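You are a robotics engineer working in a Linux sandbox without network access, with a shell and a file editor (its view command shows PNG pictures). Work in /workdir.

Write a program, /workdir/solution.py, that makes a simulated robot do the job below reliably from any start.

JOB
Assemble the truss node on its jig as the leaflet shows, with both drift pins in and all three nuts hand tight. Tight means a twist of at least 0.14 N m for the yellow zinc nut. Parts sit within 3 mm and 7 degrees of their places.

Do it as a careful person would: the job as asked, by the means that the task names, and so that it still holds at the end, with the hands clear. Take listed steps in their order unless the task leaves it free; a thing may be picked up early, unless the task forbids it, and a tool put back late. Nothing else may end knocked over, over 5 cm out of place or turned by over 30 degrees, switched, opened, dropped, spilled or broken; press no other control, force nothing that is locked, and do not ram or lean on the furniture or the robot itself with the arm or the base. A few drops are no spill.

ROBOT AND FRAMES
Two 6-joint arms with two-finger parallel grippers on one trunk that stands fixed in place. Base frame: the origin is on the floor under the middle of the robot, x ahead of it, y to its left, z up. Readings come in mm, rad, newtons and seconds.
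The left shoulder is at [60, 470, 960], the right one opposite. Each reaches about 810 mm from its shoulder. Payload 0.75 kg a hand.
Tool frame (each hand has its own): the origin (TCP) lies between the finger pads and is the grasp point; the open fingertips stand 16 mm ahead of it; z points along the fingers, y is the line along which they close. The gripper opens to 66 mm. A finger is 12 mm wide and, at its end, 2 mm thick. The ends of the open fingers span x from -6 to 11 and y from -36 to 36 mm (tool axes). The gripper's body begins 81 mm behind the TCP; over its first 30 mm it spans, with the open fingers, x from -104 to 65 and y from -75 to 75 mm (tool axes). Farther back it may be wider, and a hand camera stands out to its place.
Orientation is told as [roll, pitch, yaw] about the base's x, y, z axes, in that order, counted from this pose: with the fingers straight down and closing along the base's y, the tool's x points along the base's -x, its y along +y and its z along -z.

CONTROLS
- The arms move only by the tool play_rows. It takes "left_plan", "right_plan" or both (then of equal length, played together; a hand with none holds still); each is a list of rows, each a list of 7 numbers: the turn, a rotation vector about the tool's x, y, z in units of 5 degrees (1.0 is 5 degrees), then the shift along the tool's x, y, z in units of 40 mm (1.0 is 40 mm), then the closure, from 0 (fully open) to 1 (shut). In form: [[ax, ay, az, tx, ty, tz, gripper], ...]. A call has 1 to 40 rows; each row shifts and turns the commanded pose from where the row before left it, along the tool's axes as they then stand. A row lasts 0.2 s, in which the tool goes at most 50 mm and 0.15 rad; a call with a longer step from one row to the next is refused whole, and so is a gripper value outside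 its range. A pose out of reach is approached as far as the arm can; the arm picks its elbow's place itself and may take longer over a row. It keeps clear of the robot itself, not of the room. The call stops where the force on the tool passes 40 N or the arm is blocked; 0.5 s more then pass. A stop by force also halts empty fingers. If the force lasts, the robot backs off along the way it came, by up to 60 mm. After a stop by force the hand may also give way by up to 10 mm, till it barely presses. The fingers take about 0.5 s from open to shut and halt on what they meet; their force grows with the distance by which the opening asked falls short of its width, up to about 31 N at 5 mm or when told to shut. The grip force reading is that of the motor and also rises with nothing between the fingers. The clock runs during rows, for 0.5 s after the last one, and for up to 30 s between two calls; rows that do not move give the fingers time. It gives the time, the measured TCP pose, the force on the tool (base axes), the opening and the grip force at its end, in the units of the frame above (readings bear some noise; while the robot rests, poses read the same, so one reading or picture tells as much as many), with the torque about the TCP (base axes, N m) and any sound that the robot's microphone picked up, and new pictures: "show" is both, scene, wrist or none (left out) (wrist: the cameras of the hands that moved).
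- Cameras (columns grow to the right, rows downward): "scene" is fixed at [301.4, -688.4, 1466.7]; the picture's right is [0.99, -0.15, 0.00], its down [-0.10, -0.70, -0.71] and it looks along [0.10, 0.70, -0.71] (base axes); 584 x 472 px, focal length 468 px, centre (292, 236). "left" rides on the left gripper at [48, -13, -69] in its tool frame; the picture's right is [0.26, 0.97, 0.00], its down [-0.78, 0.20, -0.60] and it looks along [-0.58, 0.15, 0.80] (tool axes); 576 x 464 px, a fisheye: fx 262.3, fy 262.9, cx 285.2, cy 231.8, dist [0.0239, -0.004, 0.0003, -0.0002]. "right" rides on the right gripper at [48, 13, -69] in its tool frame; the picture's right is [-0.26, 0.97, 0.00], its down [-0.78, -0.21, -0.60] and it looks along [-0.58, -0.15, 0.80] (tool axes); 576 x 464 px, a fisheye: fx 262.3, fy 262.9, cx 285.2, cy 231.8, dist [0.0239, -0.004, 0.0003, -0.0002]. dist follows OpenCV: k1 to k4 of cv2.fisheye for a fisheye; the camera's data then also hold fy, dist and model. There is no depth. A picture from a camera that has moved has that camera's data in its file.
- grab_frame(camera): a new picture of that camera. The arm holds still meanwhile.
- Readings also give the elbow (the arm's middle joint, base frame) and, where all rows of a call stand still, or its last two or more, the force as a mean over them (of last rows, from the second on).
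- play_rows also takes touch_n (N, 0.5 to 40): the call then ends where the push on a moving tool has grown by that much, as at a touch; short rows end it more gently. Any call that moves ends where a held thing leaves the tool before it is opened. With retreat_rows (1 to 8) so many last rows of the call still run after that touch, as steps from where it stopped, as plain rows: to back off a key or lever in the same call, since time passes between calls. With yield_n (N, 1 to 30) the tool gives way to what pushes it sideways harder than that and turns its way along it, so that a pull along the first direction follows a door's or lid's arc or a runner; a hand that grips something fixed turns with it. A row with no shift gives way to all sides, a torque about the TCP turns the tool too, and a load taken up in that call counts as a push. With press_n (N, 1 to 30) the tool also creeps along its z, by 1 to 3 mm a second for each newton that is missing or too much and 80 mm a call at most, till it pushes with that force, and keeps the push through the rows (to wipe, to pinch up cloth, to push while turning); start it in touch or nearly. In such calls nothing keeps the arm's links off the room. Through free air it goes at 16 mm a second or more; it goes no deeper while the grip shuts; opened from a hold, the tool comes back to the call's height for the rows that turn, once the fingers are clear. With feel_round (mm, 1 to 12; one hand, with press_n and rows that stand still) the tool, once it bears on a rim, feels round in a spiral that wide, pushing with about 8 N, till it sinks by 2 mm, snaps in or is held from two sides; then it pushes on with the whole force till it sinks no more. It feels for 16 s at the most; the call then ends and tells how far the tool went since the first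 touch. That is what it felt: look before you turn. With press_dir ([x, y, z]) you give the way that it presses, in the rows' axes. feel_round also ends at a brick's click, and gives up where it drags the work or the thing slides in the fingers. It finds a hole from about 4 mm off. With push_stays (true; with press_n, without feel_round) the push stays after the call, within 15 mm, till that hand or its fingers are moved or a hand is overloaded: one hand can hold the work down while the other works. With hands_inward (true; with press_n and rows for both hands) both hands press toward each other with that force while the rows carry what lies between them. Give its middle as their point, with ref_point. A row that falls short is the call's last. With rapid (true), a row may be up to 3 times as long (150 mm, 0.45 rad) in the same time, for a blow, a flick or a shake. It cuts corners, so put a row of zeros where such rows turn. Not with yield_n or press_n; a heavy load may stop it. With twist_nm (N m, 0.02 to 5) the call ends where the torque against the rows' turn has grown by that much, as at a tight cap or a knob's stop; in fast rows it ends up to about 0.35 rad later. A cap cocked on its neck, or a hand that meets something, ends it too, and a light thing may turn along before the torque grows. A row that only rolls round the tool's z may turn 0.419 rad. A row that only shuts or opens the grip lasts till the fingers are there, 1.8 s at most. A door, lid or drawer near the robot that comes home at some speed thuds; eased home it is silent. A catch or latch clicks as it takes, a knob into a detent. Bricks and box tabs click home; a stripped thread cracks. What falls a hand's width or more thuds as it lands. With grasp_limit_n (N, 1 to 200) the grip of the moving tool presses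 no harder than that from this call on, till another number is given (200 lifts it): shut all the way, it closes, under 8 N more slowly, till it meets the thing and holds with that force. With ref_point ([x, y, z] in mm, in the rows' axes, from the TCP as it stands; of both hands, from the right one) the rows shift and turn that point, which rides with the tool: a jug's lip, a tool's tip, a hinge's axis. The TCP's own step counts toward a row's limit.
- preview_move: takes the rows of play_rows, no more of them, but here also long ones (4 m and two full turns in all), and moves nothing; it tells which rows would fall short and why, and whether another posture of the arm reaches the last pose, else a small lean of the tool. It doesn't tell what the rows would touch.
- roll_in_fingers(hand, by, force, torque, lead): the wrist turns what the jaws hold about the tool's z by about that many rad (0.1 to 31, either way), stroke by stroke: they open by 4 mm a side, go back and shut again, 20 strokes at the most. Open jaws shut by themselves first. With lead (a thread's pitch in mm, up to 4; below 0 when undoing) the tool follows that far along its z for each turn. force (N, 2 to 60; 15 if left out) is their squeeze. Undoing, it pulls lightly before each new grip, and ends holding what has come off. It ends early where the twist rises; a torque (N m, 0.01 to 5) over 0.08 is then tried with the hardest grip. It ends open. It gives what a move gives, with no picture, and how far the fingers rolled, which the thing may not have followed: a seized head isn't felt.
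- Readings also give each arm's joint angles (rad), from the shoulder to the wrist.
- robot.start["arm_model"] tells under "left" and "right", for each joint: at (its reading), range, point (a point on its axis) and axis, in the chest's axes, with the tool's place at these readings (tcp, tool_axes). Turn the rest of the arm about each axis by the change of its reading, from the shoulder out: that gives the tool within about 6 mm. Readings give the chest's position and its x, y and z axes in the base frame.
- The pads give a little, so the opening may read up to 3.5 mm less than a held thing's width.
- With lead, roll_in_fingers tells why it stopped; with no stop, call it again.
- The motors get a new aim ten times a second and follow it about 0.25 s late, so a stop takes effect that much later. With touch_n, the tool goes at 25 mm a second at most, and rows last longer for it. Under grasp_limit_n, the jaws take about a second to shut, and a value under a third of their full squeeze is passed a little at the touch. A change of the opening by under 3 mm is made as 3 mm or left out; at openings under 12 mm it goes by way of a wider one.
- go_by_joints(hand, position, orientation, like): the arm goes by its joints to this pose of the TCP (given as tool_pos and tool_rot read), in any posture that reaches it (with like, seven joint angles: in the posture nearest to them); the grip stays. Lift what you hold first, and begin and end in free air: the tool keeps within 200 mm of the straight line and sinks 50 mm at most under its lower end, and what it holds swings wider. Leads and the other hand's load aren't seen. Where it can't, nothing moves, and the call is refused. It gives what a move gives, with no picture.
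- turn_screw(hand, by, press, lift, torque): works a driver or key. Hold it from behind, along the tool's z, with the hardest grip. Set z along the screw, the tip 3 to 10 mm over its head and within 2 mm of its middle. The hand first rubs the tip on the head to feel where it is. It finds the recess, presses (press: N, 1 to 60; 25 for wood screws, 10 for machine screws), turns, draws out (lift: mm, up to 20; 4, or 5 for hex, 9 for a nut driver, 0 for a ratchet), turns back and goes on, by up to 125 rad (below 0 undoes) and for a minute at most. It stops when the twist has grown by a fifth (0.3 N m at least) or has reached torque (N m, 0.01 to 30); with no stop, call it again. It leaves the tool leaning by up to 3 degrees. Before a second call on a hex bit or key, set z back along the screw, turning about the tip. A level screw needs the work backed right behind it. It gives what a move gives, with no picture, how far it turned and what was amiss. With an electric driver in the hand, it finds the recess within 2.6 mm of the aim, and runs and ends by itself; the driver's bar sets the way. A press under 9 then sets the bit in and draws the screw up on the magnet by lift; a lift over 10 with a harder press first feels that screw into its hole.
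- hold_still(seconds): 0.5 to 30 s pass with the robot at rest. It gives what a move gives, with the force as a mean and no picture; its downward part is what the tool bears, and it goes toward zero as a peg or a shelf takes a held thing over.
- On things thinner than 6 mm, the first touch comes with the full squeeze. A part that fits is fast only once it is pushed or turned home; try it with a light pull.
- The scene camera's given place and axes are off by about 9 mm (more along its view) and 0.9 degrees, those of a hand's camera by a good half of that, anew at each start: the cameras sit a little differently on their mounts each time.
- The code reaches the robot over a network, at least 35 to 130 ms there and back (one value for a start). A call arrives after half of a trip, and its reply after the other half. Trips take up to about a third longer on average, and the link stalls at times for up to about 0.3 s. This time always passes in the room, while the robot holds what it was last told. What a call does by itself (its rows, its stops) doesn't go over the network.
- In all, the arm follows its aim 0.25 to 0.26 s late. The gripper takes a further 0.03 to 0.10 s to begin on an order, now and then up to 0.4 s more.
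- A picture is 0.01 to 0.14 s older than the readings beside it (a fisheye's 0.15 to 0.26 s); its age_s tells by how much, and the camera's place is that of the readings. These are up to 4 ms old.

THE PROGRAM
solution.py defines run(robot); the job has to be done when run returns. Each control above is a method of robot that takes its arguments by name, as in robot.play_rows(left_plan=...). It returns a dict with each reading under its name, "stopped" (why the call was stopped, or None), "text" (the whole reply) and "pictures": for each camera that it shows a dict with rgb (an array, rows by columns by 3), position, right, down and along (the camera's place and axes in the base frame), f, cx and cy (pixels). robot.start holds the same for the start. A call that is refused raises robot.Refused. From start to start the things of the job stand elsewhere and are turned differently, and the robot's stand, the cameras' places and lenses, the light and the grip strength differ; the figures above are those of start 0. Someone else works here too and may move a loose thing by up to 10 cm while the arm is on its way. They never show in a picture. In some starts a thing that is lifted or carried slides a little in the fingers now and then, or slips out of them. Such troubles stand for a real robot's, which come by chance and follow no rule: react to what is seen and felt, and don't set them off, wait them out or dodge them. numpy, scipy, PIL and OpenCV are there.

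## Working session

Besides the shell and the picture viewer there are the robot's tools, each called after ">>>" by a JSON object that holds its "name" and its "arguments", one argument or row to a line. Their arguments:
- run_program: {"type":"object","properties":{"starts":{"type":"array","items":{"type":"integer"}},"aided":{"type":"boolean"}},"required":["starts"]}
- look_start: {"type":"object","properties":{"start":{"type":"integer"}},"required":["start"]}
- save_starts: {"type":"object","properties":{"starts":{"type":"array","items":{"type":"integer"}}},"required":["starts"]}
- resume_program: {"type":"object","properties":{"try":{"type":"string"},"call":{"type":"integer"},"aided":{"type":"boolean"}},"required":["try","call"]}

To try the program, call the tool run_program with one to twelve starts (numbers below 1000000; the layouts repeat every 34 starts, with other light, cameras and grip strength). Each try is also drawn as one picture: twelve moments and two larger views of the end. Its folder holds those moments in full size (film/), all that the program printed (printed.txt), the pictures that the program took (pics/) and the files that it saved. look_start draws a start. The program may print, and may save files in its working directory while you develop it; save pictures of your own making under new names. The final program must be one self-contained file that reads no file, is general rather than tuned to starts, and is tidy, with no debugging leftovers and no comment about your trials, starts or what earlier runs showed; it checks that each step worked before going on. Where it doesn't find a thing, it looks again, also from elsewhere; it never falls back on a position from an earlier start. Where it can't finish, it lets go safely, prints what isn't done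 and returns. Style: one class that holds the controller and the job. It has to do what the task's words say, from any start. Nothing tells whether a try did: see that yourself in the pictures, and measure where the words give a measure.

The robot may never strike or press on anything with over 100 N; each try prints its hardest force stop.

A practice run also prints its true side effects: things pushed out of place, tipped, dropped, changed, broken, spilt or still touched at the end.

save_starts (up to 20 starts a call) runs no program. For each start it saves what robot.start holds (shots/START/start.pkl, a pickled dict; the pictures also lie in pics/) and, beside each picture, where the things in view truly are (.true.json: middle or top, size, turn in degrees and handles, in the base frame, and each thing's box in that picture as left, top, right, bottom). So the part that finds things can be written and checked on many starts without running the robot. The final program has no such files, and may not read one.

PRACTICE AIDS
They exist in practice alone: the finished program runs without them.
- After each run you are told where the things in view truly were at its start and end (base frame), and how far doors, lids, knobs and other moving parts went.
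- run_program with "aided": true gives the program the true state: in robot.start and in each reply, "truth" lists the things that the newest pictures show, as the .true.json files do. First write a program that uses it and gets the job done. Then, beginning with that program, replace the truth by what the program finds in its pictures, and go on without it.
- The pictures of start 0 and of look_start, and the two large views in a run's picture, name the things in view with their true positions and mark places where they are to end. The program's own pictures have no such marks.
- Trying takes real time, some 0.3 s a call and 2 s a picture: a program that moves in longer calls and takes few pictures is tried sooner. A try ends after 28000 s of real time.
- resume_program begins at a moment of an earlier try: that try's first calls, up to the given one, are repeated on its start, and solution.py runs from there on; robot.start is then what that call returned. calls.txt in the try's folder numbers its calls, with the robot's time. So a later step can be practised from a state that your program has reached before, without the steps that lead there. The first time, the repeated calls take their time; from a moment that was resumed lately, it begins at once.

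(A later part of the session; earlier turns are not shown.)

```bash
cd /workdir && cat job.py
```

```text
from things import *


# ---------------------------------------------------------------- the job

class TrussJob:
    """Both arms, what is known of the bench, and the steps of the leaflet."""

    SURVEY = [(320, 110, 960, -20), (490, 110, 960, -30), (570, 370, 960, 0), (380, 390, 960, 0)]
    PARKING = (330, 450, 950, 0)
    HOVER = 45.0  # how far above its grip the hand looks at a part
    GAP = 5.0  # between a part and each finger, before the grip
    ASIDE = [(0, 0), (0, 0), (1.2, 0), (-1.2, 0), (0, 1.2), (0, -1.2)]  # where the tries at a stud or socket aim
    TRIES = 25  # moves and searches for one step
    TIGHT = 0.2  # N m: the 0.14 that is asked for, and a margin for the wrist's friction

    def __init__(self, robot):
        self.robot, self.random = robot, np.random.default_rng(0)
        self.arms = [self.make_arm('left', 1, 0), self.make_arm('right', -1, 12)]
        self.steps, self.leaflet, self.furniture, self.parts, self.lost = make_steps(), None, [], [], None
        self.drags, self.blanks = [], []
        self.clear_calibration()
        self.take_readings(robot.start)

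    # ------------------------------------------------------------ moving

    @staticmethod
    def make_arm(name, side, first):
        return Record(name=name, side=side, shoulder=np.array([60.0, 470 * side, 960]),
                      slot=slice(first, first + 6), camera_slot=slice(first + 6, first + 12),
                      aim=None, drift=np.zeros(6), stickiness=np.ones(6),
                      opening=WIDEST, held=None, load=0.0, parked=True, mishaps=[])

    def take_readings(self, reply):
        for arm in self.arms:
            arm.joints, arm.width = read_joints(arm, reply), reply[arm.name + '_width']
            arm.twist = -forward(arm, arm.joints)[:3, 2] @ reply[arm.name + '_ft_torque']

    def tool(self, arm):
        return forward(arm, arm.joints + arm.offsets)

    def solve(self, arm, tools):
        """The joint readings at which the tool truly has these poses."""
        return backward(arm, tools) - arm.offsets

    def lead(self, arm, joints):
        """How far the aims must lead these joint angles, friction aside."""
        return arm.drift + sag(arm, joints)

    def play(self, arm, aims, opening, **stops):
        """Sends the motors through these aims, one to a row if the step allows; gives why they stopped, or None."""
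        way = [arm.aim]
        for aim in aims:
            step = to_twist(inverse(forward(arm, way[-1])) @ forward(arm, aim))
            lift = np.interp(shoulder_load(arm, aim, arm.load), (12, 13.5, SHOULDER_LIMIT), (0.11, 0.035, 0.012))
            count = max(length(step[:3]) / 46, length(step[3:]) / 0.14, (way[-1] - aim)[1] / lift)
            way += list(np.linspace(way[-1], aim, 2 + int(count))[1:])
        for first in range(0, len(way) - 1, 40):
            batch = np.array(way[first:first + 41])
            tools = forward(arm, batch)
            steps = to_twist(inverse(tools[:-1]) @ tools[1:])
            rows = np.c_[steps[:, 3:] / (5 * DEGREE), steps[:, :3] / 40, np.full(len(steps), 1 - opening / WIDEST)]
            reply = self.robot.play_rows(**{arm.name + '_plan': rows.tolist()}, **stops)
            self.take_readings(reply)
            arm.aim, arm.opening = batch[-1], opening
            if reply['stopped'] or 'out of reach' in reply['text']:
                self.set_aim(arm, arm.joints + sag(arm, arm.joints))
                return reply['stopped'] or 'short of its aim'
        return None

    def jump(self, arm, aim):
        """Sends the motors straight to an aim near by, more exactly than rows do; gives why they stopped, or None."""
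        tool = forward(arm, aim)
        angles = Rotation.from_matrix((tool @ DOWN)[:3, :3]).as_euler('xyz')
        try:
            reply = self.robot.go_by_joints(hand=arm.name, position=place_of(tool).tolist(),
                                            orientation=angles.tolist(), like=np.insert(aim, 2, 0).tolist())
        except self.robot.Refused:
            reply = {**self.robot.hold_still(seconds=0.5), 'stopped': 'kept from its aim'}
        self.take_readings(reply)
        arm.aim = arm.joints if reply['stopped'] else aim
        return reply['stopped']

    def set_aim(self, arm, aim):
        """Rows only add to the commanded pose, so small errors gather in it; this clears them."""
        self.jump(arm, aim)
        arm.drift = np.zeros(6)

    def follow(self, arm, way, pace=28.0, opening=None, free=True, direct=False, **stops):
        """Goes through these joint angles at so many mm a row, with the aims leading by sag and friction.

        A free move teaches the leads, and a stop in it is a mishap; any other move gives why it stopped, or None.
        """
        way = np.vstack([arm.joints, np.clip(way, JOINTS_LOW - 0.08, JOINTS_HIGH + 0.02)])
        tools = forward(arm, way)
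        steps = to_twist(inverse(tools[:-1]) @ tools[1:])
        angles = np.maximum(length(steps[:, 3:]), np.abs(np.diff(way, axis=0)).max(1))
        legs = np.maximum(length(steps[:, :3]) / pace, angles / min(0.125, pace / 100))
        along = np.r_[0, np.cumsum(legs + 1e-6)]
        speeds = np.r_[0.3, 0.7, np.ones(int(along[-1])), 0.6, 0.25][-2 - int(2 * along[-1]):]
        joints = np.array([np.interp(np.cumsum(speeds) / speeds.sum() * along[-1], along, column)
                           for column in way.T]).T
        lean_in = np.clip((arm.aim - arm.joints - self.lead(arm, arm.joints)) / friction(arm, arm.joints), -1, 1)
        aims, turning, run = [], arm.joints, np.zeros(6)
        for row, lead, band in zip(joints, self.lead(arm, joints), friction(arm, joints)):
            moves = (np.abs(row - turning) > 0.001) | ((row - turning) * run > 0)
            run = np.where(moves, np.where((row - turning) * run > 0, run, 0) + row - turning, run)
            lean_in, turning = np.where(moves, np.sign(run), lean_in), np.where(moves, row, turning)
            aims.append(turning + lead + band * lean_in)
        opening = arm.opening if opening is None else opening
        stop = self.jump(arm, aims[-1]) if direct else self.play(arm, aims + aims[-1:], opening, **stops)
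        self.loosen(arm, 0.0003 + 0.002 * min(np.abs(way[-1] - way[0]).sum(), 1) if self.jig else 0)
        if free and stop:
            raise RuntimeError(f'the {arm.name} arm was {stop}')
        if free:
            lag, band = arm.aim - arm.joints - self.lead(arm, arm.joints), friction(arm, arm.joints)
            sliding = np.abs(run) > 0.004
            error = np.clip(lag - np.where(sliding, band * lean_in, np.clip(lag, -band, band)), -0.02, 0.02)
            arm.drift = arm.drift + 0.5 * error
            arm.stickiness += 0.2 * sliding * lean_in * error / np.maximum(band, 0.01)
            arm.stickiness = np.clip(arm.stickiness, 0.6, 1.5)
        return stop

    def go(self, arm, tool, pace=15.0, **options):
        """Takes the tool straight to this pose; elbow and wrist make up for a shoulder too burdened to lift."""
        start, shares = self.tool(arm), np.linspace(0, 1, 7)[1:, None]
        way = self.solve(arm, start @ from_twist(shares * to_twist(inverse(start) @ tool)))
        if shoulder_load(arm, arm.joints, arm.load) > SHOULDER_LIMIT - 0.3:
            slopes = tool_jacobian(arm, arm.joints + arm.offsets) * np.repeat([1, 80], 3)[:, None]
            instead = np.insert(np.linalg.lstsq(np.delete(slopes, 1, 1), -slopes[:, 1], rcond=None)[0], 1, 1)
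            way += np.outer(np.maximum(arm.joints[1] - way[:, 1], 0), instead)
        self.follow(arm, way, pace, **options)

    def miss(self, arm, tool, point):
        """How far this point would be from its place, if it rode with the tool to where the tool now is."""
        return carry(self.tool(arm) @ inverse(tool), [point])[0] - point

    def settle(self, arm, tool, point, within):
        """Comes down to a pose, and again, while the point is further off than so many mm along x, y and z.

        The joints stick and jump in small steps, so each try takes a run-up.
        """
        for again in range(5):
            miss = self.miss(arm, tool, point)
            if length(miss / within) < 1:
                break
            if miss[2] < 6:
                self.go(arm, shift(z=10) @ tool, 8, free=False)
            if not again:
                arm.aim, arm.drift = arm.aim - arm.drift, np.zeros(6)
            self.go(arm, tool, 6, direct=True)

    def travel(self, arm, tool, opening=None):
        """Goes to a pose over everything on the table, no higher than it must."""
        for other in self.arms:
            if other is not arm and not other.parked:
                self.park(other)
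        if shoulder_load(arm, arm.joints, arm.load) > SHOULDER_LIMIT:
            self.draw_in(arm)
        self.set_aim(arm, arm.aim - arm.drift)
        ends, hulls = np.array([self.tool(arm), tool]), self.obstacles() if self.jig else []
        points = hand_points(max(arm.opening, arm.width, opening or 0))
        if arm.held:
            points = np.vstack([points, carry(arm.held.frame, arm.held.kind.points)])
        for rise in (0, 20, 45, 75, 110, 150):
            raised = shift(z=np.maximum(ends[:, 2, 3].min() + rise - ends[:, 2, 3], 0)) @ ends
            way = np.linspace(*self.solve(arm, raised), 30)
            swept = carry(forward(arm, way + arm.offsets), points)
            room = np.minimum(nearness(swept, hulls, 25), swept[..., 2] - TABLE).min(1)
            if (room > np.minimum(np.linspace(10, 80, 30), np.linspace(80, 10, 30)).clip(0, 20)).all():
                break
        arm.parked = False
        self.follow(arm, [*way, self.solve(arm, tool)], 28 if arm.held else 35, opening)

    def lift(self, arm, height):
        self.go(arm, shift(z=height) @ self.tool(arm), 12)

    def draw_in(self, arm):
        """Relieves the shoulder: the elbow lifts the load, the wrist folds it inward, and then the arm comes back."""
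        raised = np.r_[arm.joints[:2], max(arm.joints[2] - 0.4, JOINTS_LOW[2] + 0.05), arm.joints[3:]]
        tool, outward = forward(arm, raised), rot_z(-arm.side * raised[0])
        along = (inverse(outward) @ tool)[:3, 2]
        wrist = shift(*place_of(tool) - HAND * tool[:3, 2]) @ outward
        folded = backward(arm, wrist @ rot_y(np.arctan2(along[0], -along[2]) + 0.25) @ inverse(wrist) @ tool)
        self.follow(arm, [raised, np.r_[raised[:3], folded[3:]]], 20)
        self.follow(arm, arm.joints + (0, -0.3, 0.5, 0, -0.4, 0), 20)

    @staticmethod
    def stand(arm, x, y, z, yaw):
        """An upright pose of the tool, given for the left arm and mirrored for the right."""
        return shift(x, y * arm.side, z) @ rot_z(yaw * arm.side * DEGREE) @ DOWN

    def park(self, arm):
        self.travel(arm, self.stand(arm, *self.PARKING))
        arm.parked = True

    def set_fingers(self, arm, opening):
        self.play(arm, [arm.aim] * 2, opening)

    def set_load(self, arm, load):
        self.loosen(arm, 0.015 * abs(load - arm.load))
        arm.load = load

    # ------------------------------------------------------------ calibrating

    def clear_calibration(self):
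        """The covariance, doubt, covers each arm's joint offsets and camera mount, and then the jig's pose."""
        self.jig = None
        self.doubt = block_diag(*[np.eye(6) * (2 * DEGREE) ** 2, spread(5, 0.6)] * 2,
                                spread((15, 15, 0.3), (0.03, 0.03, 3)))
        for arm in self.arms:
            arm.offsets, arm.camera, arm.gains = np.zeros(6), None, np.ones(3, np.float32)

    def loosen(self, arm, angle):
        """Allows for the joints' offsets changing with posture and load."""
        self.doubt[arm.slot, arm.slot] += np.eye(6) * angle ** 2

    def snap(self, arm):
        view = make_view(self.robot.grab_frame(camera=arm.name)['pictures'][arm.name], arm.gains)
        if arm.camera is None:
            arm.camera = inverse(self.tool(arm)) @ view.frame
        view.arm, view.joints, view.width = arm, arm.joints, arm.width
        return self.place_view(view)

    def place_view(self, view):
        """Puts the view where the latest calibration has it."""
        arm = view.arm
        view.frame = forward(arm, view.joints + arm.offsets) @ arm.camera
        view.fingers = moved_hulls(fingers(view.width).hulls, inverse(arm.camera))
        return view

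    def obstacles(self, *ignored):
        """The hulls of the jig, the stands, the leaflet and the parts that lie somewhere, in the base frame."""
        bodies = [self.jig] + self.furniture + [part for part in self.parts if not part.arm]
        return [hull for body in bodies if not any(body is other for other in ignored)
                for hull in moved_hulls(body.kind.shape.hulls, body.frame)]

    def blockers(self, view, *bodies):
        """What may hide these bodies in this view, in the camera's frame."""
        hulls, held = view.fingers + moved_hulls(self.obstacles(*bodies), inverse(view.frame)), view.arm.held
        if held and held is not bodies[0]:
            hulls += moved_hulls(held.kind.shape.hulls, inverse(view.arm.camera) @ held.frame)
        return hulls

    def match(self, view, kind, guess, doubt, blockers):
        """Fits a shape near a guess in the camera's frame; if that goes badly, its paint is searched for first."""
        fit = track(view, kind.shape, guess, doubt, blockers)
        if fit.share < 0.65:
            start, _ = climb(evidence, [view], kind, view.frame @ guess, doubt, self.random)
            other = track(view, kind.shape, guess, doubt, blockers, start=inverse(view.frame) @ start)
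            fit = other if other.count > fit.count else fit
        return fit

    def calibrate(self, view, kind, guess, slope, blockers, least):
        """Learns offsets, mounts and the jig's pose from a fit of the fingers or the jig, if enough edges match."""
        back = adjoint(inverse(guess))
        slope[:, view.arm.camera_slot] = -back
        expected = slope @ self.doubt @ slope.T + back @ spread(0.15, 0.07) @ back.T
        fit = self.match(view, kind, guess, expected, blockers)
        if fit.share < 0.4 or fit.count < least:
            return False
        change, self.doubt = absorb(self.doubt, slope, expected, guess, fit)
        for arm in self.arms:
            arm.offsets = arm.offsets + change[arm.slot]
            arm.camera = arm.camera @ from_twist(change[arm.camera_slot])
        if self.jig:
            nudge = from_twist(to_twist(self.jig.frame @ from_twist(change[-6:]) @ inverse(self.jig.frame)))
            for body in [self.jig] + self.furniture + [part for part in self.parts if not part.arm]:
                body.frame = nudge @ body.frame
        self.place_view(view)
        return True

    def calibrate_on_fingers(self, view):
        hand = Record(shape=fingers(view.width), probe=finger_probe(view.width))
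        bare = Record(**{**vars(view), 'fingers': [], 'open': None})
        return self.calibrate(bare, hand, inverse(view.arm.camera), np.zeros((6, len(self.doubt))), [], 90)
< truncated lines 277-794 >
... inverse(self.jig.frame) @ part.frame
        self.set_fingers(arm, 0)
        if not self.grips(arm, move.width, 1.5):
            self.write_off(part, f'the fingers missed the {part.kind.name}')
        if self.likelihood(part) > 1:  # it leaves a seat empty
            self.blanks.append((part.kind, place_of(part.frame)))
        frame[1, 3] = 0
        part.frame, part.doubt, part.width, part.misses = frame, spread(2, 4), move.width, 0
        part.arm, arm.held = arm, part
        self.set_load(arm, part.kind.mass)
        self.lift(arm, 50 if part.kind is PIN else 35)
        self.see_held(arm)

    @staticmethod
    def grips(arm, width, slack=3.5):
        return -4.5 < arm.width - width < slack

    def see_held(self, arm):
        """Takes a picture to learn where the fingers are over the jig, and how the part, which may slide, sits."""
        part, trials = arm.held, []
        if not self.grips(arm, part.width):
            raise RuntimeError(f"the {part.kind.name} isn't in the {arm.name} hand")
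        view, tool, back = self.look(arm), self.tool(arm), adjoint(inverse(part.frame))

        def after_sliding(mm):
            return part.doubt + back @ spread((mm, 0.2, mm), (0.3, min(3 * mm, 20), 0.3)) @ back.T

        starts = [(part.frame, 1, 1.25, 0), (part.frame, 5, 1, 0)]
        starts += [(shift(*TIP) @ rot_y(pivot) @ shift(*-TIP) @ part.frame, 3, 0.9, 0.65) for pivot in (-0.8, 0.8)]
        for _ in range(3 * (part.kind is PIN)):
            slid, _ = climb(overlap, [view], PIN, tool @ part.frame, after_sliding(12), self.random, 9, 64)
            starts.append((inverse(tool) @ slid, 3, 0.95, 0.5))
        for frame, slide, bonus, least in starts:
            trial = Record(**{**vars(part), 'frame': frame, 'doubt': after_sliding(slide), 'source': part})
            fit = self.see(view, trial, 0.05)
            trials.append((fit.count * bonus * (fit.share >= least), trial))
            if fit.share > 0.7:
                break
        best = max(trials, key=lambda pair: pair[0])[1]
        part.frame, part.doubt = best.frame, best.doubt

    def tool_for(self, move, rise):
        """The tool's pose with the held part so far over the move's target."""
        return shift(z=rise) @ self.jig.frame @ move.target @ inverse(move.arm.held.frame)

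    def place(self, move):
        """Sets the held part down at the move's target, over its stud or into its socket if it has one."""
        arm, part, step = move.arm, move.arm.held, move.step
        entry = step.entry if step else 0
        self.travel(arm, self.tool_for(move, entry + 26))
        self.see_held(arm)
        self.go(arm, self.tool_for(move, entry + (13 if step else 6)), 10)
        if step and not self.enter(move):
            step.misses, part.misses = step.misses + 1, part.misses + 1
            raise RuntimeError(f"the {step.name} didn't go on")
        if step and step.turn:
            self.go(arm, self.tool(arm), free=False)
            frame = self.on_stud(step, THREAD, heading(self.tool(arm) @ part.frame))
        else:
            self.go(arm, self.tool_for(move, -1.5), 6, free=False)
            if not step and length(place_of(self.tool(arm)) - place_of(self.tool_for(move, 0))) > 12:
                raise RuntimeError(f"the {part.kind.name} couldn't be put down")
            self.set_load(arm, 0)
            self.go(arm, self.tool_for(move, -1.5), 6, free=False)
            frame = self.jig.frame @ (step.frame if step else move.target)
        part.frame, part.arm, arm.held = frame, None, None
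        self.set_load(arm, 0)
        self.let_go(arm, part.width)
        if step and step.shows:
            self.confirm(arm, part, spread(0.7, 1.5))

    def enter(self, move):
        """One try at getting the held part onto its stud, into its socket or into the thread."""
        arm, step = move.arm, move.step
        axis, aside = place_of(self.jig.frame @ step.axis), shift(*self.ASIDE[step.misses % len(self.ASIDE)])
        self.see_held(arm)
        over = aside @ self.tool_for(move, step.entry + 3)
        self.settle(arm, over, axis, (0.65, 0.65, 2.5))
        if length(self.miss(arm, over, axis)[:2]) > 3:
            return False
        if step.turn:
            return self.catch_thread(arm, shift(z=-7.5) @ over, axis, step.turn)
        for push in (8, 13):
            self.go(arm, aside @ self.tool_for(move, step.entry - push), 4, free=False)
            self.see_held(arm)
            depth = -self.miss(arm, self.tool_for(move, step.entry), axis)[2]
            if not 1.5 < depth < 5:
                break
        return depth >= 5

    def catch_thread(self, arm, pressed, axis, turn):
        """Presses the held nut on its stud and turns it; it has caught if a light pull then doesn't take it along."""
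        self.go(arm, pressed, 4, free=False)
        self.swing(arm, pressed, axis, turn, 6, free=False)
        low = self.tool(arm)
        self.go(arm, shift(z=6) @ low, 4, free=False)
        if self.miss(arm, low, axis)[2] < 3:
            return True
        self.go(arm, shift(z=16) @ low, 4, free=False)
        return self.miss(arm, low, axis)[2] < 8 or not self.grips(arm, arm.held.width)

    def let_go(self, arm, width):
        self.set_fingers(arm, min(width + 2 * self.GAP, WIDEST))
        self.go(arm, shift(z=self.HOVER) @ self.tool(arm), 12)
        self.set_fingers(arm, WIDEST)

    # ------------------------------------------------------------ running a nut down

    def on_stud(self, step, height, yaw):
        """The pose of a step's nut so far over its seat."""
        return shift(*place_of(self.jig.frame @ step.frame @ shift(z=height))) @ rot_z(yaw)

    def swing(self, arm, tool, axis, angle, pace=15.0, sink=0.0, **options):
        """Takes the tool from this pose clockwise round an upright axis, sinking so far on the way."""
        shares = np.linspace(0, 1, 2 + int(abs(angle) / 0.1))
        tools = shift(*axis) @ shift(z=-sink * shares) @ rot_z(-angle * shares) @ shift(*-axis) @ tool
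        return self.follow(arm, self.solve(arm, tools), pace, **options)

    def tighten(self, nut, step):
        """Runs a nut down in strokes, till the wrist's torque shows it tight or the fingers slip off its flats."""
        strokes = self.feasible(self.plan_strokes(nut), nut)
        arm, wide, tight, stops = strokes.arm, SPANNER.widths[0] + 14, False, 0
        height = place_of(inverse(self.jig.frame @ step.frame) @ nut.frame)[2]
        start = (strokes.first - heading(nut.frame) + 0.1) % FLAT - 0.1

        def nut_at(angle):
            return self.on_stud(step, max(height, 0), strokes.first - angle)

        self.travel(arm, shift(z=20) @ nut_at(start) @ strokes.grip, wide)
        self.look(arm)
        axis = place_of(nut_at(0))
        while height > -2 * PITCH and stops < 6:
            self.settle(arm, nut_at(start) @ strokes.grip, axis, (2.5, 2.5, 2))
            self.set_fingers(arm, 0)
            if not self.grips(arm, SPANNER.widths[0]):
                self.write_off(nut, f'the fingers missed the {step.name}')
            span = max(strokes.span - start, 0.3)
            stop = self.swing(arm, nut_at(start) @ strokes.grip, axis, span, 6 if height < LEAD * (span + 1) else 15,
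                              np.clip(height, 0, LEAD * span), free=False, twist_nm=0.15)
            stops += bool(stop)
            resists = (stop or arm.twist > 0.15) and self.grips(arm, SPANNER.widths[0])
            tight = resists and self.proof_twist(arm, axis) > self.TIGHT
            reached = (strokes.first - heading(self.tool(arm) @ inverse(strokes.grip)) + 0.5) % (2 * np.pi) - 0.5
            height -= LEAD * max(reached - start, 0.3)
            nut.frame, start = nut_at(reached), (reached + 0.1) % FLAT - 0.1
            if tight or not self.grips(arm, SPANNER.widths[0], 0.8):
                break
            self.set_fingers(arm, wide)
            self.set_aim(arm, arm.aim - arm.drift)
            self.swing(arm, nut.frame @ strokes.grip, axis, start - reached)
        self.let_go(arm, SPANNER.widths[0])
        self.confirm(arm, nut, spread((0.3, 0.3, 2), (0.5, 0.5, 12)))
        nut.fast = tight and self.misfit(nut, step.frame) < 3

    def proof_twist(self, arm, axis):
        """Turns a little further in steps, and gives the torque that the nut bore, in N m."""
        tool, twists = self.tool(arm), []
        for angle in np.arange(4) * 0.05:
            self.swing(arm, shift(*axis) @ rot_z(-angle) @ shift(*-axis) @ tool, axis, 0.05, free=False)
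            twists.append(arm.twist)
        self.go(arm, self.tool(arm), free=False)
        return np.mean(sorted(twists)[-2:])

    # ------------------------------------------------------------ the leaflet's steps

    def misfit(self, part, frame):
        """How far a part's ends are from where they would be at this pose on the jig."""
        ends = part.kind.ends
        return length(carry(self.jig.frame @ frame @ part.kind.twins, ends) - carry(part.frame, ends)).max(1).min()

    def is_placed(self, part, step):
        if part.arm:
            return False
        if step.turn:
            return min(self.misfit(part, shift(z=rise) @ step.frame) for rise in range(0, 13, 2)) < 4.5
        # A washer that lies this near to its place can only be round the stud.
        return self.misfit(part, step.frame) < (6 if part.kind is WASHER else 2.5)

    def is_in_the_way(self, part, step):
        """Whether a loose part lies where this step's part is to go, or would be hard to take from there afterwards."""
        future = moved_hulls(step.kind.shape.hulls, self.jig.frame @ step.frame)
        above = carry(shift(z=np.arange(0, 40, 8)) @ part.frame, part.kind.points)
        gap, hulls = nearness(above, future, 60).min(), self.obstacles(part)
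        if not 4 < gap < 60:
            return gap < 60
        before, after = (self.grip_costs(part.kind, part.frame[None], around)[0] for around in (hulls, hulls + future))
        return after > before + 1 or np.isinf(after)

    def choose(self, step):
        """The part to move next: one in the hand, at the step's place or in the way, else the handiest of its kind."""
        loose = [part for part in self.parts if not part.step]
        own = [part for part in loose if part.kind is step.kind]
        urgent = [part for part in loose if part.arm or part.kind is step.kind and self.misfit(part, step.frame) < 40]
        urgent = urgent or [part for part in loose if part.kind is not step.kind and self.is_in_the_way(part, step)]
        if urgent or len(own) < 2:
            return next(iter(urgent + own), None)
        return min(own, key=lambda part: self.plan(part, step, self.arms).cost + self.misfit(part, step.frame) / 500)

    def attempt(self, step):
        """One move toward a step: a search, a part taken to its place or to a spot, or a nut run down.

        A nut that is still missing is looked for at the step's place before that is covered.
        """
        if not self.jig:
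            self.survey()
        if self.lost and self.lost[0] is step.kind and not step.shows and self.feel_for(step):
            return
        if self.lost:
            self.search(*self.lost)
        if step.tries == 1 and self.missing(NUT):
            self.search(NUT, place_of(self.jig.frame @ step.frame))
        part = self.part_at(step) or self.choose(step)
        if not part:
            self.search(step.kind)
            if step.turn and step.tries > 1 and not self.choose(step):
                # A nut may not show against the yellow brace, so the fingers feel for it on the stud.
                frame = self.on_stud(step, 0, 0)
                self.parts.append(Record(kind=NUT, frame=frame, arm=None, step=step.name, fast=False))
        elif part.step:
            self.tighten(part, step)
        else:
            goal = step if part.kind is step.kind else None
            if not (goal and self.is_placed(part, step)):
                self.move(part, goal)
            if goal and self.is_placed(part, step):
                part.step, part.fast = step.name, not step.turn

    def move(self, part, step):
        """Takes a part toward its step's place, or aside; after three misses it is put down for a new grip."""
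        if not part.arm:
            if self.free_up(part):
                return
            self.pick(part, step)
        self.place(self.plan(part, step if part.misses < 3 else None, [part.arm]))
        if part.misses >= 3 and part.kind is PIN:
            self.review_braces()

    def review_braces(self):
        """A brace that has been turned away from its socket has to be laid again."""
        for step in self.steps:
            brace = self.part_at(step)
            if brace and 'brace' in step.name:
                for view in self.look_near(place_of(brace.frame))[-1:]:
                    self.inspect(view, brace)
                if not self.is_placed(brace, step):
                    brace.step = None

    def part_at(self, step):
        return next((part for part in self.parts if part.step == step.name), None)

    def undone(self):
        return [step for step in self.steps if not any(part.step == step.name and part.fast for part in self.parts)]

    def recover(self):
        """After a mishap: forgets what has left a hand, opens empty fingers, and raises a hand that is low."""
        for arm in self.arms:
            arm.mishaps += [] if arm.parked else [self.tool(arm)]
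            if arm.held and not self.grips(arm, arm.held.width):
                self.forget(arm.held)
            if not arm.held and arm.opening < WIDEST:
                self.set_fingers(arm, min(arm.width + 2 * self.GAP, WIDEST))
            if self.tool(arm)[2, 3] < TABLE + 90:
                self.lift(arm, 35)

    def carefully(self, action, *arguments):
        """Does something; a mishap is reported and recovered from."""
        for move in (lambda: action(*arguments), self.recover, self.recover, self.recover):
            try:
                return move()
            except (RuntimeError, ValueError, self.robot.Refused) as mishap:
                print(mishap)

    def put_down(self, arm):
        if arm.held:
            self.place(self.plan(arm.held, None, [arm]))

    def run(self):
        while self.undone() and self.undone()[0].tries < self.TRIES:
            step = self.undone()[0]
            if not step.tries:
                self.arms[0].mishaps, self.arms[1].mishaps, self.drags = [], [], []
            step.tries += 1
            self.carefully(self.attempt, step)
        for arm in sorted(self.arms, key=lambda arm: arm.parked):
            for action in (self.put_down, self.put_down, self.park):
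                self.carefully(action, arm)
        left = [step.name for step in self.undone()]
        print('Not done: ' + ', '.join(left) if left else 'The truss node is assembled.')


def run(robot):
    TrussJob(robot).run()
```

```bash
cd /workdir && sed -n 277,540p job.py
```

```text
    def calibrate_on_jig(self, view, least):
        """A hand with a pin often sees little of the jig, so the braces on it then serve as well."""
        arm, guess = view.arm, inverse(self.place_view(view).frame) @ self.jig.frame
        pinning = arm.held and arm.held.kind is PIN
        braces = [part for part in self.parts if pinning and part.step and 'brace' in part.step]
        shape = join(JIG.shape, *(moved(part.kind.shape, inverse(self.jig.frame) @ part.frame) for part in braces))
        slope = np.eye(len(self.doubt))[-6:]
        slope[:, arm.slot] = -adjoint(inverse(arm.camera @ guess)) @ tool_jacobian(arm, view.joints + arm.offsets)
        blockers = self.blockers(view, self.jig, *braces)
        return self.calibrate(view, Record(shape=shape, probe=JIG.probe), guess, slope, blockers, least)

    def find_upright(self, kind, views, low, high):
        """The best pose on the table, within these bounds of x, y and yaw, and its evidence."""
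        x, y, yaw = self.random.uniform(low, high, (3000, 3)).T
        poses = shift(x, y, TABLE) @ rot_z(yaw)
        start = poses[evidence(views, kind, poses).argmax()]
        return climb(evidence, views, kind, start, spread((15, 20, 0.01), (0.01, 0.01, 4)), self.random)

    def find_jig(self, views):
        """Finds the cameras' mounts from the fingers, then the jig, and from that the joints' offsets."""
        for view in views:
            self.calibrate_on_fingers(view)
        frame, score = self.find_upright(JIG, [self.place_view(view) for view in views], (250, -250, -0.4),
                                         (500, 250, 0.4))
        if score < 1:
            return False
        self.jig = Record(kind=JIG, frame=frame)
        views = sorted(views, key=lambda view: -evidence([view], JIG, frame[None])[0])
        for arm in self.arms:
            self.balance(arm, [view for view in views if view.arm is arm])
        missed = [view for view in views if not self.calibrate_on_jig(view, 200)]
        missed = [view for view in missed if not self.calibrate_on_jig(view, 60)]
        return all(sum(view.arm is arm for view in views) > sum(view.arm is arm for view in missed)
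                   for arm in self.arms)

    def balance(self, arm, views):
        """Sets the camera's colour gains so that the jig's two paints look as they should."""
        logs = []
        for paint in (BLUE, RED):
            points = carry(self.jig.frame, JIG.probe.points[(JIG.probe.paint == paint) & (JIG.probe.weight > 0)])
            colours = np.vstack([colours_at(view, points, paint) for view in views])
            if len(colours) < 10:
                return
            logs.append(np.median(np.log(colours + 4), 0))
        gains = np.exp(JIG_COLOUR - np.mean(logs, 0)).astype(np.float32)
        arm.gains = arm.gains * gains
        for view in views:
            view.rgb, view.paints = view.rgb * gains, None

    # ------------------------------------------------------------ finding the parts

    def see(self, view, part, noise=0.15):
        """Fits a part to a view whose own place is good to so many mm, and takes the result if it is sound."""
        guess = inverse(view.arm.camera if part.arm else view.frame) @ part.frame
        back = adjoint(inverse(guess))
        expected = part.doubt + back @ spread(noise, noise / 5) @ back.T
        fit = self.match(view, part.kind, guess, expected, self.blockers(view, part.source or part))
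        if fit.share > 0.35 and fit.count > 8:
            change, part.doubt = absorb(part.doubt, np.eye(6), expected, guess, fit)
            part.frame = part.frame @ from_twist(change)
        return fit

    def examine(self, kind, frame, views, mm, noise, source=None):
        """The best fit to the views of a part that lies near this pose: flat or upright, unless it plainly leans."""
        weights = np.array([evidence([view], kind, frame[None])[0] for view in views])
        views = [views[i] for i in np.argsort(-weights)[:3] if weights[i] > 0.25 * weights.max()] or views[:1]
        starts, flats = [(start, 1.0) for start in frame @ kind.variants], levelled(frame) @ kind.variants
        if kind is TUBE:
            clear, doubt = self.without_alike(views, kind, source), spread((3 * mm, 1.5 * mm, 1.5 * mm), (12, 5, 5))
            starts = [climb(overlap, clear, kind, start, doubt, self.random, 9, 64) for start, _ in starts]
            starts = [(start, 1.0) for start, _ in sorted(starts, key=lambda pair: -pair[1])[:3]]
        elif kind is not PIN or lean(frame) < 25 * DEGREE:
            starts += [(flat, 1.5 if lean(frame) < 20 * DEGREE else 1.1) for flat in flats]
        if kind is not TUBE and lean(frame) > 45 * DEGREE:
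            starts += [(tipped(frame, turn), 1.0) for turn in (-0.4, 0, 0.4)]
        if kind is PIN and lean(frame) > 10 * DEGREE:
            starts += [(frame @ shift(z=along), 0.9) for along in (-24, -12, 12, 24)]
        if kind is WASHER or kind is NUT:
            starts += [(mirrored(flat, place_of(views[0].frame)), 0.8) for flat in flats]
        trials = []
        for start, bonus in starts:
            tilt = 0.3 if bonus > 1 else 10
            trial = Record(kind=kind, frame=start, doubt=spread(mm, (tilt, tilt, 10)), arm=None, source=source,
                           step=None, fast=False)
            fits = [self.see(view, trial, noise) for view in views]
            trial.count = sum(fit.count for fit in fits)
            trial.share = trial.count / max(sum(fit.seen for fit in fits), 12)
            if kind is TUBE:
                bonus -= 0.7 * paint_share(views, carry(trial.frame, ring(circle(3, 8, (*kind.holes, 0)), 2)), RED)
            trials.append((trial.count * trial.share ** 2 * bonus, trial))
        return max(trials, key=lambda pair: pair[0])[1]

    def without_alike(self, views, kind, *ignored):
        """Copies of the views in which known things of this kind's paint don't count."""
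        alike = [hull for hull in self.obstacles(*ignored)
                 if hull.paint == kind.paint or (hull.paint, kind.paint) == (YELLOW, ZINC)]
        return [without(view, alike) for view in views]

    def candidates(self, kind, views):
        """Poses where the views show the paint and outline of this kind, the likeliest first."""
        obstacles, views, poses, doubts, found = self.obstacles(), self.without_alike(views, kind), [], [], []
        for stance, low, high in kind.stances:
            count, rise = (20 if kind.half.max() < 20 else 100), np.abs(stance[2, :3]) @ kind.half / 2
            spots = np.vstack([painted_spots(view, kind.paint, TABLE + low, TABLE + high + rise, kind.area, count,
                                             self.random) for view in views])
            spots = spots[(np.abs(spots[:, :2] - (500, 0)) < (370, 700)).all(1) & (distance(spots, obstacles) > -3)]
            spots[:, 2] = np.minimum(spots[:, 2], TABLE + high)
            if kind is NUT:
                spots = spots[self.gaps(spots - (0, 0, 2 * rise), self.leaflet) < 8]
            poses += list(shift(*spots.T) @ rot_z(self.random.uniform(0, 2 * np.pi, len(spots))) @ stance)
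            doubts += [spread(np.minimum(2 + kind.half / 8, (high - low) / 2), 2 if high - low < 5 else 8)] * len(spots)
        poses = np.reshape(poses, (-1, 4, 4))
        shown = np.array([~hidden(place_of(view.frame), place_of(poses), obstacles, -3) for view in views])
        scores = (shown * [evidence([view], kind, poses) for view in views]).sum(0)
        while len(found) < 3 * kind.count + 2 and scores.max(initial=0) > 0.15:
            best = scores.argmax()
            clear = list(compress(views, shown[:, best]))
            found.append(climb(evidence, clear, kind, poses[best], doubts[best], self.random, 8, 100))
            near = distance(carry(inverse(found[-1][0]), place_of(poses)), kind.shape.hulls) < 8
            near |= length(place_of(poses) - place_of(poses[best])) < 12
            scores[near & (np.abs(lean(poses) - lean(poses[best])) < 1)] = 0
        return sorted(found, key=lambda pair: -pair[1])

    def gaps(self, points, *ignored):
        """How far each point is from the table and from all that stands on it."""
        return np.minimum(distance(points, self.obstacles(*ignored)), points[..., 2] - TABLE)

    def is_free(self, kind, frame):
        """Whether a part could be at this pose: not within another thing, and not one that is known already."""
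        inside = self.gaps(carry(frame, kind.probe.points[kind.probe.weight > 0])) < -4
        others = [length(place_of(part.frame) - place_of(frame)) for part in self.parts
                  if part.kind is kind and not part.arm]
        return inside.mean() < (0.55 if kind is PIN and lean(frame) < 0.3 else 0.25) and min(others, default=99) > 15

    def likelihood(self, part):
        """How likely a part is to lie as it seems to: best on a seat, hardly in the air or at a place left empty."""
        trust = 0.4 ** sum(kind is part.kind and length(at - place_of(part.frame)) < 15 for kind, at in self.blanks)
        seats = [carry(body.frame, [seat])[0] for body in self.furniture
                 for kind, seat in body.kind.seats if kind is part.kind]
        if part.kind is PIN:
            seats += list(place_of(self.jig.frame @ SOCKETS @ shift(z=55)))
        if any(length(seat - place_of(part.frame)) < 12 for seat in seats):
            return 4 * trust
        afloat = self.gaps(carry(part.frame, part.kind.points), self.leaflet).min()
        usual = lean(part.frame) > 0.5 if part.kind is PIN and len(seats) > 2 else lean(part.frame) < 0.2
        resting = ramp(afloat, 13, 4) if part.kind is NUT else ramp(afloat, 60, 18)
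        return trust * resting * (1 if usual else 0.4 if part.kind is PIN else 0.7)

    def missing(self, kind):
        return kind.count - sum(part.kind is kind for part in self.parts)

    def find_parts(self, views, kinds):
        """Adds the missing parts of these kinds that the views show."""
        for kind in filter(self.missing, kinds):
            found = []
            for frame, score in self.candidates(kind, views):
                if score > 0.4:
                    part = self.examine(kind, frame, views, 4, 1.0)
                    part.score = part.count * part.share * score * self.likelihood(part)
                    found.append(part)
            for part in sorted(found, key=lambda part: -part.score):
                if self.missing(kind) and part.share > 0.3 and part.score > 0 and self.is_free(kind, part.frame):
                    self.parts.append(part)
            self.find_stands()

    def find_stands(self):
        """Places each stand so that as many loose parts as possible lie on its seats."""
        for stand in (HOLDER, REST):
            pairs = [(np.array(seat), place_of(part.frame)) for kind, seat in stand.seats
                     for part in self.parts if part.kind is kind and not part.arm]
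            known = next((body for body in self.furniture if body.kind is stand), None)
            frames = [known.frame] if known else []
            for (seat_a, at_a), (seat_b, at_b) in combinations(pairs, 2):
                yaw = wrap(np.arctan2(*(at_b - at_a)[1::-1]) - np.arctan2(*(seat_b - seat_a)[1::-1]))
                if abs(yaw) < 70 * DEGREE and length(seat_b - seat_a) > 1:
                    at, seat = (at_a + at_b)[:2] / 2, (seat_a + seat_b)[:2] / 2
                    frames.append(shift(*at, TABLE) @ rot_z(yaw) @ shift(*-seat))
            counts = [sum(length(carry(frame, [seat])[0] - at) < 7 for seat, at in pairs) for frame in frames]
            if max(counts, default=0) >= 2:
                self.furniture = [body for body in self.furniture if body is not known]
                self.furniture.append(Record(kind=stand, frame=frames[np.argmax(counts)]))

    def look(self, arm):
        view = self.snap(arm)
        self.calibrate_on_jig(view, 15)
        return view

    def look_round(self, arm, aside):
        views = []
        for x, y, z, yaw in self.SURVEY:
            self.travel(arm, shift(*aside) @ self.stand(arm, x, y, z, yaw), WIDEST)
            views.append(self.look(arm) if self.jig else self.snap(arm))
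        return views

    def survey(self):
        for arm in self.arms:
            self.set_aim(arm, self.solve(arm, self.stand(arm, *self.PARKING)))
        views = [view for arm in self.arms for view in self.look_round(arm, self.random.uniform(-12, 12, 3))]
        if not self.find_jig(views):
            self.clear_calibration()
            raise RuntimeError("the jig wasn't found")
        views = [self.place_view(view) for view in views]
        frame, score = self.find_upright(LEAFLET, views, (560, -300, -0.5), (850, 300, 0.5))
        if score > 1:
            self.leaflet = Record(kind=LEAFLET, frame=frame)
            self.furniture.append(self.leaflet)
        self.find_parts(views, KINDS)
        for arm in self.arms[::-1]:
            if any(map(self.missing, KINDS)):
                views += self.look_round(arm, (30, -50 * arm.side, -15))
                self.find_parts([self.place_view(view) for view in views], KINDS)

    def look_near(self, point):
        """Two views of a place from well above it, by the arm that reaches there best."""
        tilts, options = np.arange(0, 60, 10) * DEGREE, []
        for arm in self.arms:
            bearing = np.arctan2(*(point - arm.shoulder)[1::-1])
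            tools = (shift(*point) @ rot_z(bearing) @ shift(y=np.array([[-50], [50]])) @ rot_y(-tilts) @ DOWN
                     @ shift(z=-190))
            costs = strain(self.solve(arm, tools)).sum(0) + 4 * tilts ** 2 + 0.5 * arm.parked
            options.append((costs.min(), arm, tools[:, costs.argmin()]))
        cost, arm, tools = min(options, key=lambda option: option[0])
        views = []
        for tool in tools if np.isfinite(cost) else []:
            self.travel(arm, tool, WIDEST)
            views.append(self.look(arm))
        return views

    def forget(self, part):
        """Drops a part from what is known, keeping only where it last was."""
        self.parts = [other for other in self.parts if other is not part]
        self.lost = part.kind, place_of(self.tool(part.arm) @ part.frame if part.arm else part.frame)
        if part.arm:
            self.set_load(part.arm, 0)
            part.arm.held = None

    def write_off(self, part, mishap):
        """Reports that a part isn't to be had where it seemed to lie; later searches trust that place less."""
        self.blanks.append((part.kind, place_of(part.frame)))
        self.forget(part)
        raise RuntimeError(mishap)

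    def search(self, kind, point=None):
        """Looks for a missing part: first near the point where it was lost, then all round."""
        count, self.lost = self.missing(kind), None
        views = self.look_near(np.r_[point[:2], TABLE + 20]) if point is not None else []
        for arm in [None] + sorted(self.arms, key=lambda arm: arm.parked):
            views += self.look_round(arm, self.random.uniform(-25, 25, 3)) if arm else []
            if views:
                self.find_parts([self.place_view(view) for view in views], [kind])
            if self.missing(kind) < count:
                break

    def inspect(self, view, part, felt=False):
        """Measures a part in a close view of it; if it doesn't show, and hasn't been felt there, it is lost."""
        found = self.examine(part.kind, part.frame, [view], 4, 0.15, part)
        if found.share > 0.45 and found.count > 20:
            part.frame, part.doubt = found.frame, found.doubt
        elif not felt:
            self.write_off(part, f"the {part.kind.name} isn't where it was")

    def confirm(self, arm, part, doubt):
        """Looks whether a part is at the place where it was fitted, and else where it has got to."""
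```

```bash
cd /workdir && sed -n 540,796p job.py
```

```text
        """Looks whether a part is at the place where it was fitted, and else where it has got to."""
        view, trial = self.look(arm), Record(**{**vars(part), 'doubt': doubt, 'source': part})
        fit = self.see(view, trial)
        if fit.share > 0.7 or (fit.share > 0.45 and 1.4 * fit.count
                               > self.examine(part.kind, part.frame, [view], 4, 0.15, part).count):
            part.frame = trial.frame
        else:
            self.inspect(view, part, felt=part.kind is NUT)

    # ------------------------------------------------------------ planning

    def reach_costs(self, arm, tools, mass):
        """The cost of the arm's posture, with this mass in the hand, at each pose of the tool and a little above it.

        Poses like those at which this step has gone wrong cost more, so that the next try is a different one.
        """
        out = np.full(tools.shape[:-2], np.inf)
        near = length(place_of(tools) - HAND * tools[..., :3, 2] - arm.shoulder) < 606
        tools = tools[near]
        joints = self.solve(arm, tools)
        room = stand_room(forward(arm, joints))
        costs = strain(joints) + 0.3 * np.minimum(strain(self.solve(arm, shift(z=30) @ tools)), 20)
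        costs += np.where(room > 3, 3 * ramp(room, 25, 3) ** 2, np.inf)
        if mass > 0.1:
            costs += 4 * np.maximum(shoulder_load(arm, joints, mass) - SHOULDER_LIMIT + 0.8, 0) ** 2
        for tool in arm.mishaps:
            costs += (length(tools[:, :2, 3] - tool[:2, 3]) < 25) * ramp(unlikeness(tools, tool), 0.6, 0)
        out[near] = costs
        return out

    def crowding(self, tools, widths, hulls):
        """The cost of what is near the hand as it comes down to each of these grips."""
        def room(points):
            return np.minimum(nearness(points, hulls, 6), points[..., 2] - TABLE).min(-1)

        wide = carry(tools, hand_points(widths + 2 * self.GAP))
        tips = carry(tools, hand_points(widths)[..., hand_points(0)[:, 2] > 10, :])
        touch = np.minimum(room(wide), room(tips))
        side = np.min([room(wide + (0, 0, rise)) for rise in (5, 14, 28)] + [room(tips + (0, 0, 5))], 0)
        costs = 0.5 * ramp(touch, 5, 0) + 3 * ramp(touch, 0, -1.5) + 4 * ramp(side, 4.5, -0.5) ** 2
        return np.where((touch > -1.5) & (side > -0.5), costs, np.inf)

    def holds(self, arm, kind, frames, grips, hulls=None, turn=0.0, near=None):
        """For each of the frames and each grip: the least cost among the part's twins, and that twin's pose.

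        turn: the grip must serve as well with the part turned this far clockwise. near: a tool pose to keep near.
        """
        seats = kind.twins[:, None] @ grips.frames
        rises = np.einsum('fi,tgij->ftgj', frames[:, 2, :3], seats[..., :3, :3])
        frame, twin, grip = able = np.nonzero((rises[..., 2] < -0.3) & (np.abs(rises[..., 1]) < 0.6))
        tools = frames[frame] @ seats[twin, grip]
        costs = self.reach_costs(arm, tools, kind.mass) + 2 * rises[able][:, 1] ** 2
        if turn:
            costs += self.reach_costs(arm, (frames @ rot_z(-turn))[frame] @ seats[twin, grip], kind.mass)
        if near is not None:
            costs += 2 * unlikeness(tools, near)
        if hulls is not None:
            within = np.isfinite(costs)
            costs[within] += self.crowding(tools[within], grips.widths[grip[within]], hulls)
        table = np.full(rises.shape[:3], np.inf)
        table[able] = costs
        return table.min(1), frames[:, None] @ kind.twins[table.argmin(1)]

    def grip_costs(self, kind, frames, hulls):
        """The cost of the best grip by either arm on a part at each of these poses."""
        costs = [self.holds(arm, kind, frames, kind.grips, hulls)[0] + kind.grips.costs for arm in self.arms]
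        return np.min(costs, (0, 2))

    def free_spots(self, kind, hulls):
        """The spots where a part of this kind has room to be put down, and their costs."""
        spots, costs = make_spots(kind)
        points = carry(self.jig.frame @ spots, kind.points)
        free = nearness(points + (0, 0, 14), hulls, 13).min(1) > 12
        free &= nearness(points, hulls[len(JIG.shape.hulls):], 20).min(1) > 19
        return self.jig.frame @ spots[free], costs[free]

    def plan(self, part, step, arms, near=None):
        """The cheapest next move of a part by one of these arms: to its step's place, or to a spot for a new grip.

        Without a step the part is only put aside. A held part that can go nowhere else goes back where it lay.
        """
        kind, hulls, grips = part.kind, self.obstacles(part), part.kind.grips
        if part.arm:
            # Fingertips that reach a little too deep only let the part go from that much higher.
            grips = make_grips([(inverse(part.frame) @ shift(z=-4), part.width, 0)])
        starts = [(np.zeros((1, 1)), part.frame[None, None]) if part.arm
                  else self.holds(arm, kind, part.frame[None], grips, hulls, near=near) for arm in arms]

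        def best_move(frames, step, extra):
            moves = []
            for arm, (costs, sources) in zip(arms, starts):
                onward, targets = self.holds(arm, kind, frames, grips, hulls, step.turn if step else 0)
                total = costs + grips.costs + onward + extra
                target, best = np.unravel_index(total.argmin(), total.shape)
                moves.append(Record(arm=arm, cost=total.min(), step=step, tool=sources[0, best] @ grips.frames[best],
                                    width=grips.widths[best], target=inverse(self.jig.frame) @ targets[target, best]))
            return min(moves, key=lambda move: move.cost)

        def cost_after(spots, hulls=None):
            return np.min([(self.holds(arm, kind, spots, kind.grips, hulls)[0] + costs).min(1)
                           for arm, costs in zip(self.arms, ends)], 0)

        best = best_move(self.jig.frame @ step.frames, step, step.costs) if step else Record(cost=np.inf)
        if best.cost < 3.5:
            return best
        spots, extras = self.free_spots(kind, hulls)
        extras += 2.5 if step else 2 * ramp(np.abs(spots[:, 1, 3]), 220, 60)
        ends = [kind.grips.costs] * 2
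        if step:
            ends = [(self.holds(arm, kind, self.jig.frame @ step.frames, kind.grips, hulls, step.turn)[0]
                     + step.costs).min(0) + kind.grips.costs for arm in self.arms]
        bounds = np.min([(self.holds(arm, kind, spots, grips)[0] + costs + grips.costs).min(1)
                         for arm, (costs, _) in zip(arms, starts)], 0) + cost_after(spots) + extras
        for index in np.argsort(bounds)[:40]:
            if bounds[index] + 0.3 < best.cost:
                move = best_move(spots[[index]], None, cost_after(spots[[index]], hulls)[0] + extras[index])
                best = move if move.cost < best.cost else best
        if part.arm and not np.isfinite(best.cost):
            return Record(arm=part.arm, cost=99, step=None, target=part.home)
        return best

    def pulls_at(self, part, point, hulls):
        """The ways to pull a part by this point: each shift, the pose in which it leaves the part, and its cost.

        A nut should stay clear of edges; one that leans or stands on its side falls flat if moved along its hole.
        """
        kind, lever, shares = part.kind, point - place_of(part.frame), np.linspace(0, 1, 5)[:, None]
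        pulls = ring(np.vstack([circle(26, 16), circle(50, 16)]), 0)
        spins = np.cross(lever, pulls)[:, 2] / (lever @ lever + kind.half[0] ** 2 / 3)
        ways = pose(point + shares[..., None] * pulls, rot_z(shares * spins)[..., :3, :3]) @ shift(*-point) @ part.frame
        room, ends = nearness(carry(ways, kind.points) + (0, 0, 2), hulls, 2).min(-1), ways[-1]
        able = (room.min(0) > np.minimum(room[0], 1) - 1) & (place_of(inverse(self.jig.frame) @ ends)[:, 0] > -95)
        costs = length(pulls) / 50 + self.random.uniform(0, 0.8, len(pulls))
        costs += sum(2 * (length(pulls - earlier) < 15) for earlier in self.drags)
        if kind is NUT:
            bottom = carry(part.frame, kind.points)[:, 2].min()
            costs += 8 * (self.gaps(ring(place_of(ends)[:, :2], bottom - 7), part) > -3)
            if lean(part.frame) > 0.3:
                costs += 4 * (np.abs(unit(pulls) @ unit(part.frame[:3, 2] * (1, 1, 0))) < 0.75)
                ends = shift(*place_of(ends)[:, :2].T, bottom + kind.half[2])
        return pulls[able], ends[able], costs[able] + np.minimum(self.grip_costs(kind, ends[able], hulls), 15)

    def plan_drag(self, part):
        """The best way to drag a part that is hard to grip to where it is easier, or None if that isn't worth while.

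        The shut fingertips reach into a hole or press on the part's top; a leaning nut is pushed from behind its rim.
        """
        kind, hulls, best = part.kind, self.obstacles(part), None
        limit = self.grip_costs(kind, part.frame[None], hulls)[0] - 1 - len(self.drags)
        behind = 11 * (kind is NUT and 0.3 < lean(part.frame) < 1.2)
        for point in carry(part.frame, [(x, 0, 0) for x in kind.holes or [0]]) if limit > 5 else []:
            pulls, ends, after = self.pulls_at(part, point, hulls)
            column = point + np.outer(np.arange(0, 45, 0.5), (0, 0, 1))
            top = column[distance(carry(inverse(part.frame), column), kind.shape.hulls) < 0][-1]
            tips = shift(*np.moveaxis(top + np.array([-behind * unit(pulls), pulls]), -1, 0))
            tools = tips[:, :, None, None] @ rot_z(turns(24))[:, None] @ PRESSER.frames
            for arm in self.arms:
                costs = self.reach_costs(arm, tools, 0)
                within = np.isfinite(costs)
                costs[within] += self.crowding(tools[within], -2 * self.GAP, hulls)
                total = costs.max(0) + PRESSER.costs + after[:, None, None]
                if total.min(initial=np.inf) < limit:
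                    limit, (pull, yaw, tilt) = total.min(), np.unravel_index(total.argmin(), total.shape)
                    best = Record(arm=arm, tool=tools[0, pull, yaw, tilt], last=tools[1, pull, yaw, tilt],
                                  pull=pulls[pull], end=ends[pull])
        return best

    def plan_strokes(self, nut):
        """The arm and the grip that best turn a nut on its stud, the heading where a stroke begins, and its span."""
        headings, hulls, options = turns(72), self.obstacles(nut), []
        tools = shift(*place_of(nut.frame)) @ rot_z(headings)[:, None] @ SPANNER.frames
        for arm in self.arms:
            costs = self.reach_costs(arm, tools, 0) + SPANNER.costs + 0.2 * arm.parked
            within = np.isfinite(costs)
            costs[within] += self.crowding(tools[within], SPANNER.widths[0] + 4, hulls)
            for flats in range(1, 6):
                worst = np.max([np.roll(costs, back, 0) for back in range(12 * flats + 3)], 0) + 3 / flats
                first, grip = np.unravel_index(worst.argmin(), worst.shape)
                options.append(Record(cost=worst.min(), arm=arm, grip=SPANNER.frames[grip], first=headings[first],
                                      span=flats * FLAT))
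        return min(options, key=lambda option: option.cost)

    @staticmethod
    def feasible(move, part):
        if not np.isfinite(move.cost):
            raise RuntimeError(f'no way was found to handle the {part.kind.name}')
        return move

    # ------------------------------------------------------------ handling

    def hover(self, move, part):
        self.travel(move.arm, shift(z=self.HOVER) @ move.tool, WIDEST)
        self.inspect(self.look(move.arm), part)

    def close_in(self, arm, tool, opening):
        """Brings the hand down to just above this pose, and gives the place of the fingertips at it."""
        tips = carry(tool, [TIP])[0]
        self.go(arm, shift(z=24) @ tool, 10, opening=opening)
        self.settle(arm, shift(z=12) @ tool, tips, (1, 1, 3))
        return tips

    def straddle(self, move, part):
        """Brings the open fingers down on either side of a part."""
        tips = self.close_in(move.arm, move.tool, move.width + 2 * self.GAP)
        self.go(move.arm, shift(z=-1.0 * (part.kind is WASHER)) @ move.tool, 6, free=False)
        if self.miss(move.arm, move.tool, tips)[2] > 1.5:
            self.go(move.arm, shift(z=-1.5) @ move.tool, 4, free=False)

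    def feel_for(self, step):
        """Feels whether a lost part has fallen into this step's place, where it wouldn't show."""
        part = Record(kind=step.kind, frame=self.jig.frame @ step.frame, arm=None, step=step.name, fast=True)
        move = self.feasible(self.plan(part, step, self.arms), part)
        self.travel(move.arm, shift(z=self.HOVER) @ move.tool, WIDEST)
        self.look(move.arm)
        self.straddle(move, part)
        self.set_fingers(move.arm, 0)
        felt = self.grips(move.arm, move.width, 1.5)
        if felt:
            self.parts, self.lost = self.parts + [part], None
        self.let_go(move.arm, move.width)
        return felt

    def free_up(self, part):
        """Drags a part out of a tight place, if a close look bears the need out; it has then to be found again."""
        for _ in range(2):
            drag, seen = self.plan_drag(part), place_of(part.frame)
            if not drag:
                return False
            self.hover(drag, part)
        arm, tools = drag.arm, shift(*place_of(part.frame) - seen) @ np.array([drag.tool, drag.last])
        self.drags.append(drag.pull)
        self.close_in(arm, tools[0], 0)
        self.go(arm, shift(z=-9) @ tools[0], 4, free=False)
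        self.follow(arm, self.solve(arm, shift(z=-9) @ tools[1]), 4, free=False)
        self.lift(arm, self.HOVER)
        part.frame = drag.end
        self.forget(part)
        return True

    def pick(self, part, step):
        """Looks at a part from just above, grips it and lifts it."""
        move = self.plan(part, step, self.arms)
        if not np.isfinite(move.cost):
            self.write_off(part, f'no grip was found on the {part.kind.name}')
        for _ in range(3):
            arm, seen_from = move.arm, move.tool
            self.hover(move, part)
            move = self.feasible(self.plan(part, step, [arm], seen_from), part)
            change = to_twist(inverse(seen_from) @ move.tool)
            if length(change[:3]) < 15 and length(change[3:]) < 0.6:
                break
        else:
            raise RuntimeError(f"the {part.kind.name} wasn't seen clearly")
        self.straddle(move, part)
        frame, part.home = inverse(self.tool(arm)) @ part.frame, inverse(self.jig.frame) @ part.frame
        self.set_fingers(arm, 0)
        if not self.grips(arm, move.width, 1.5):
```

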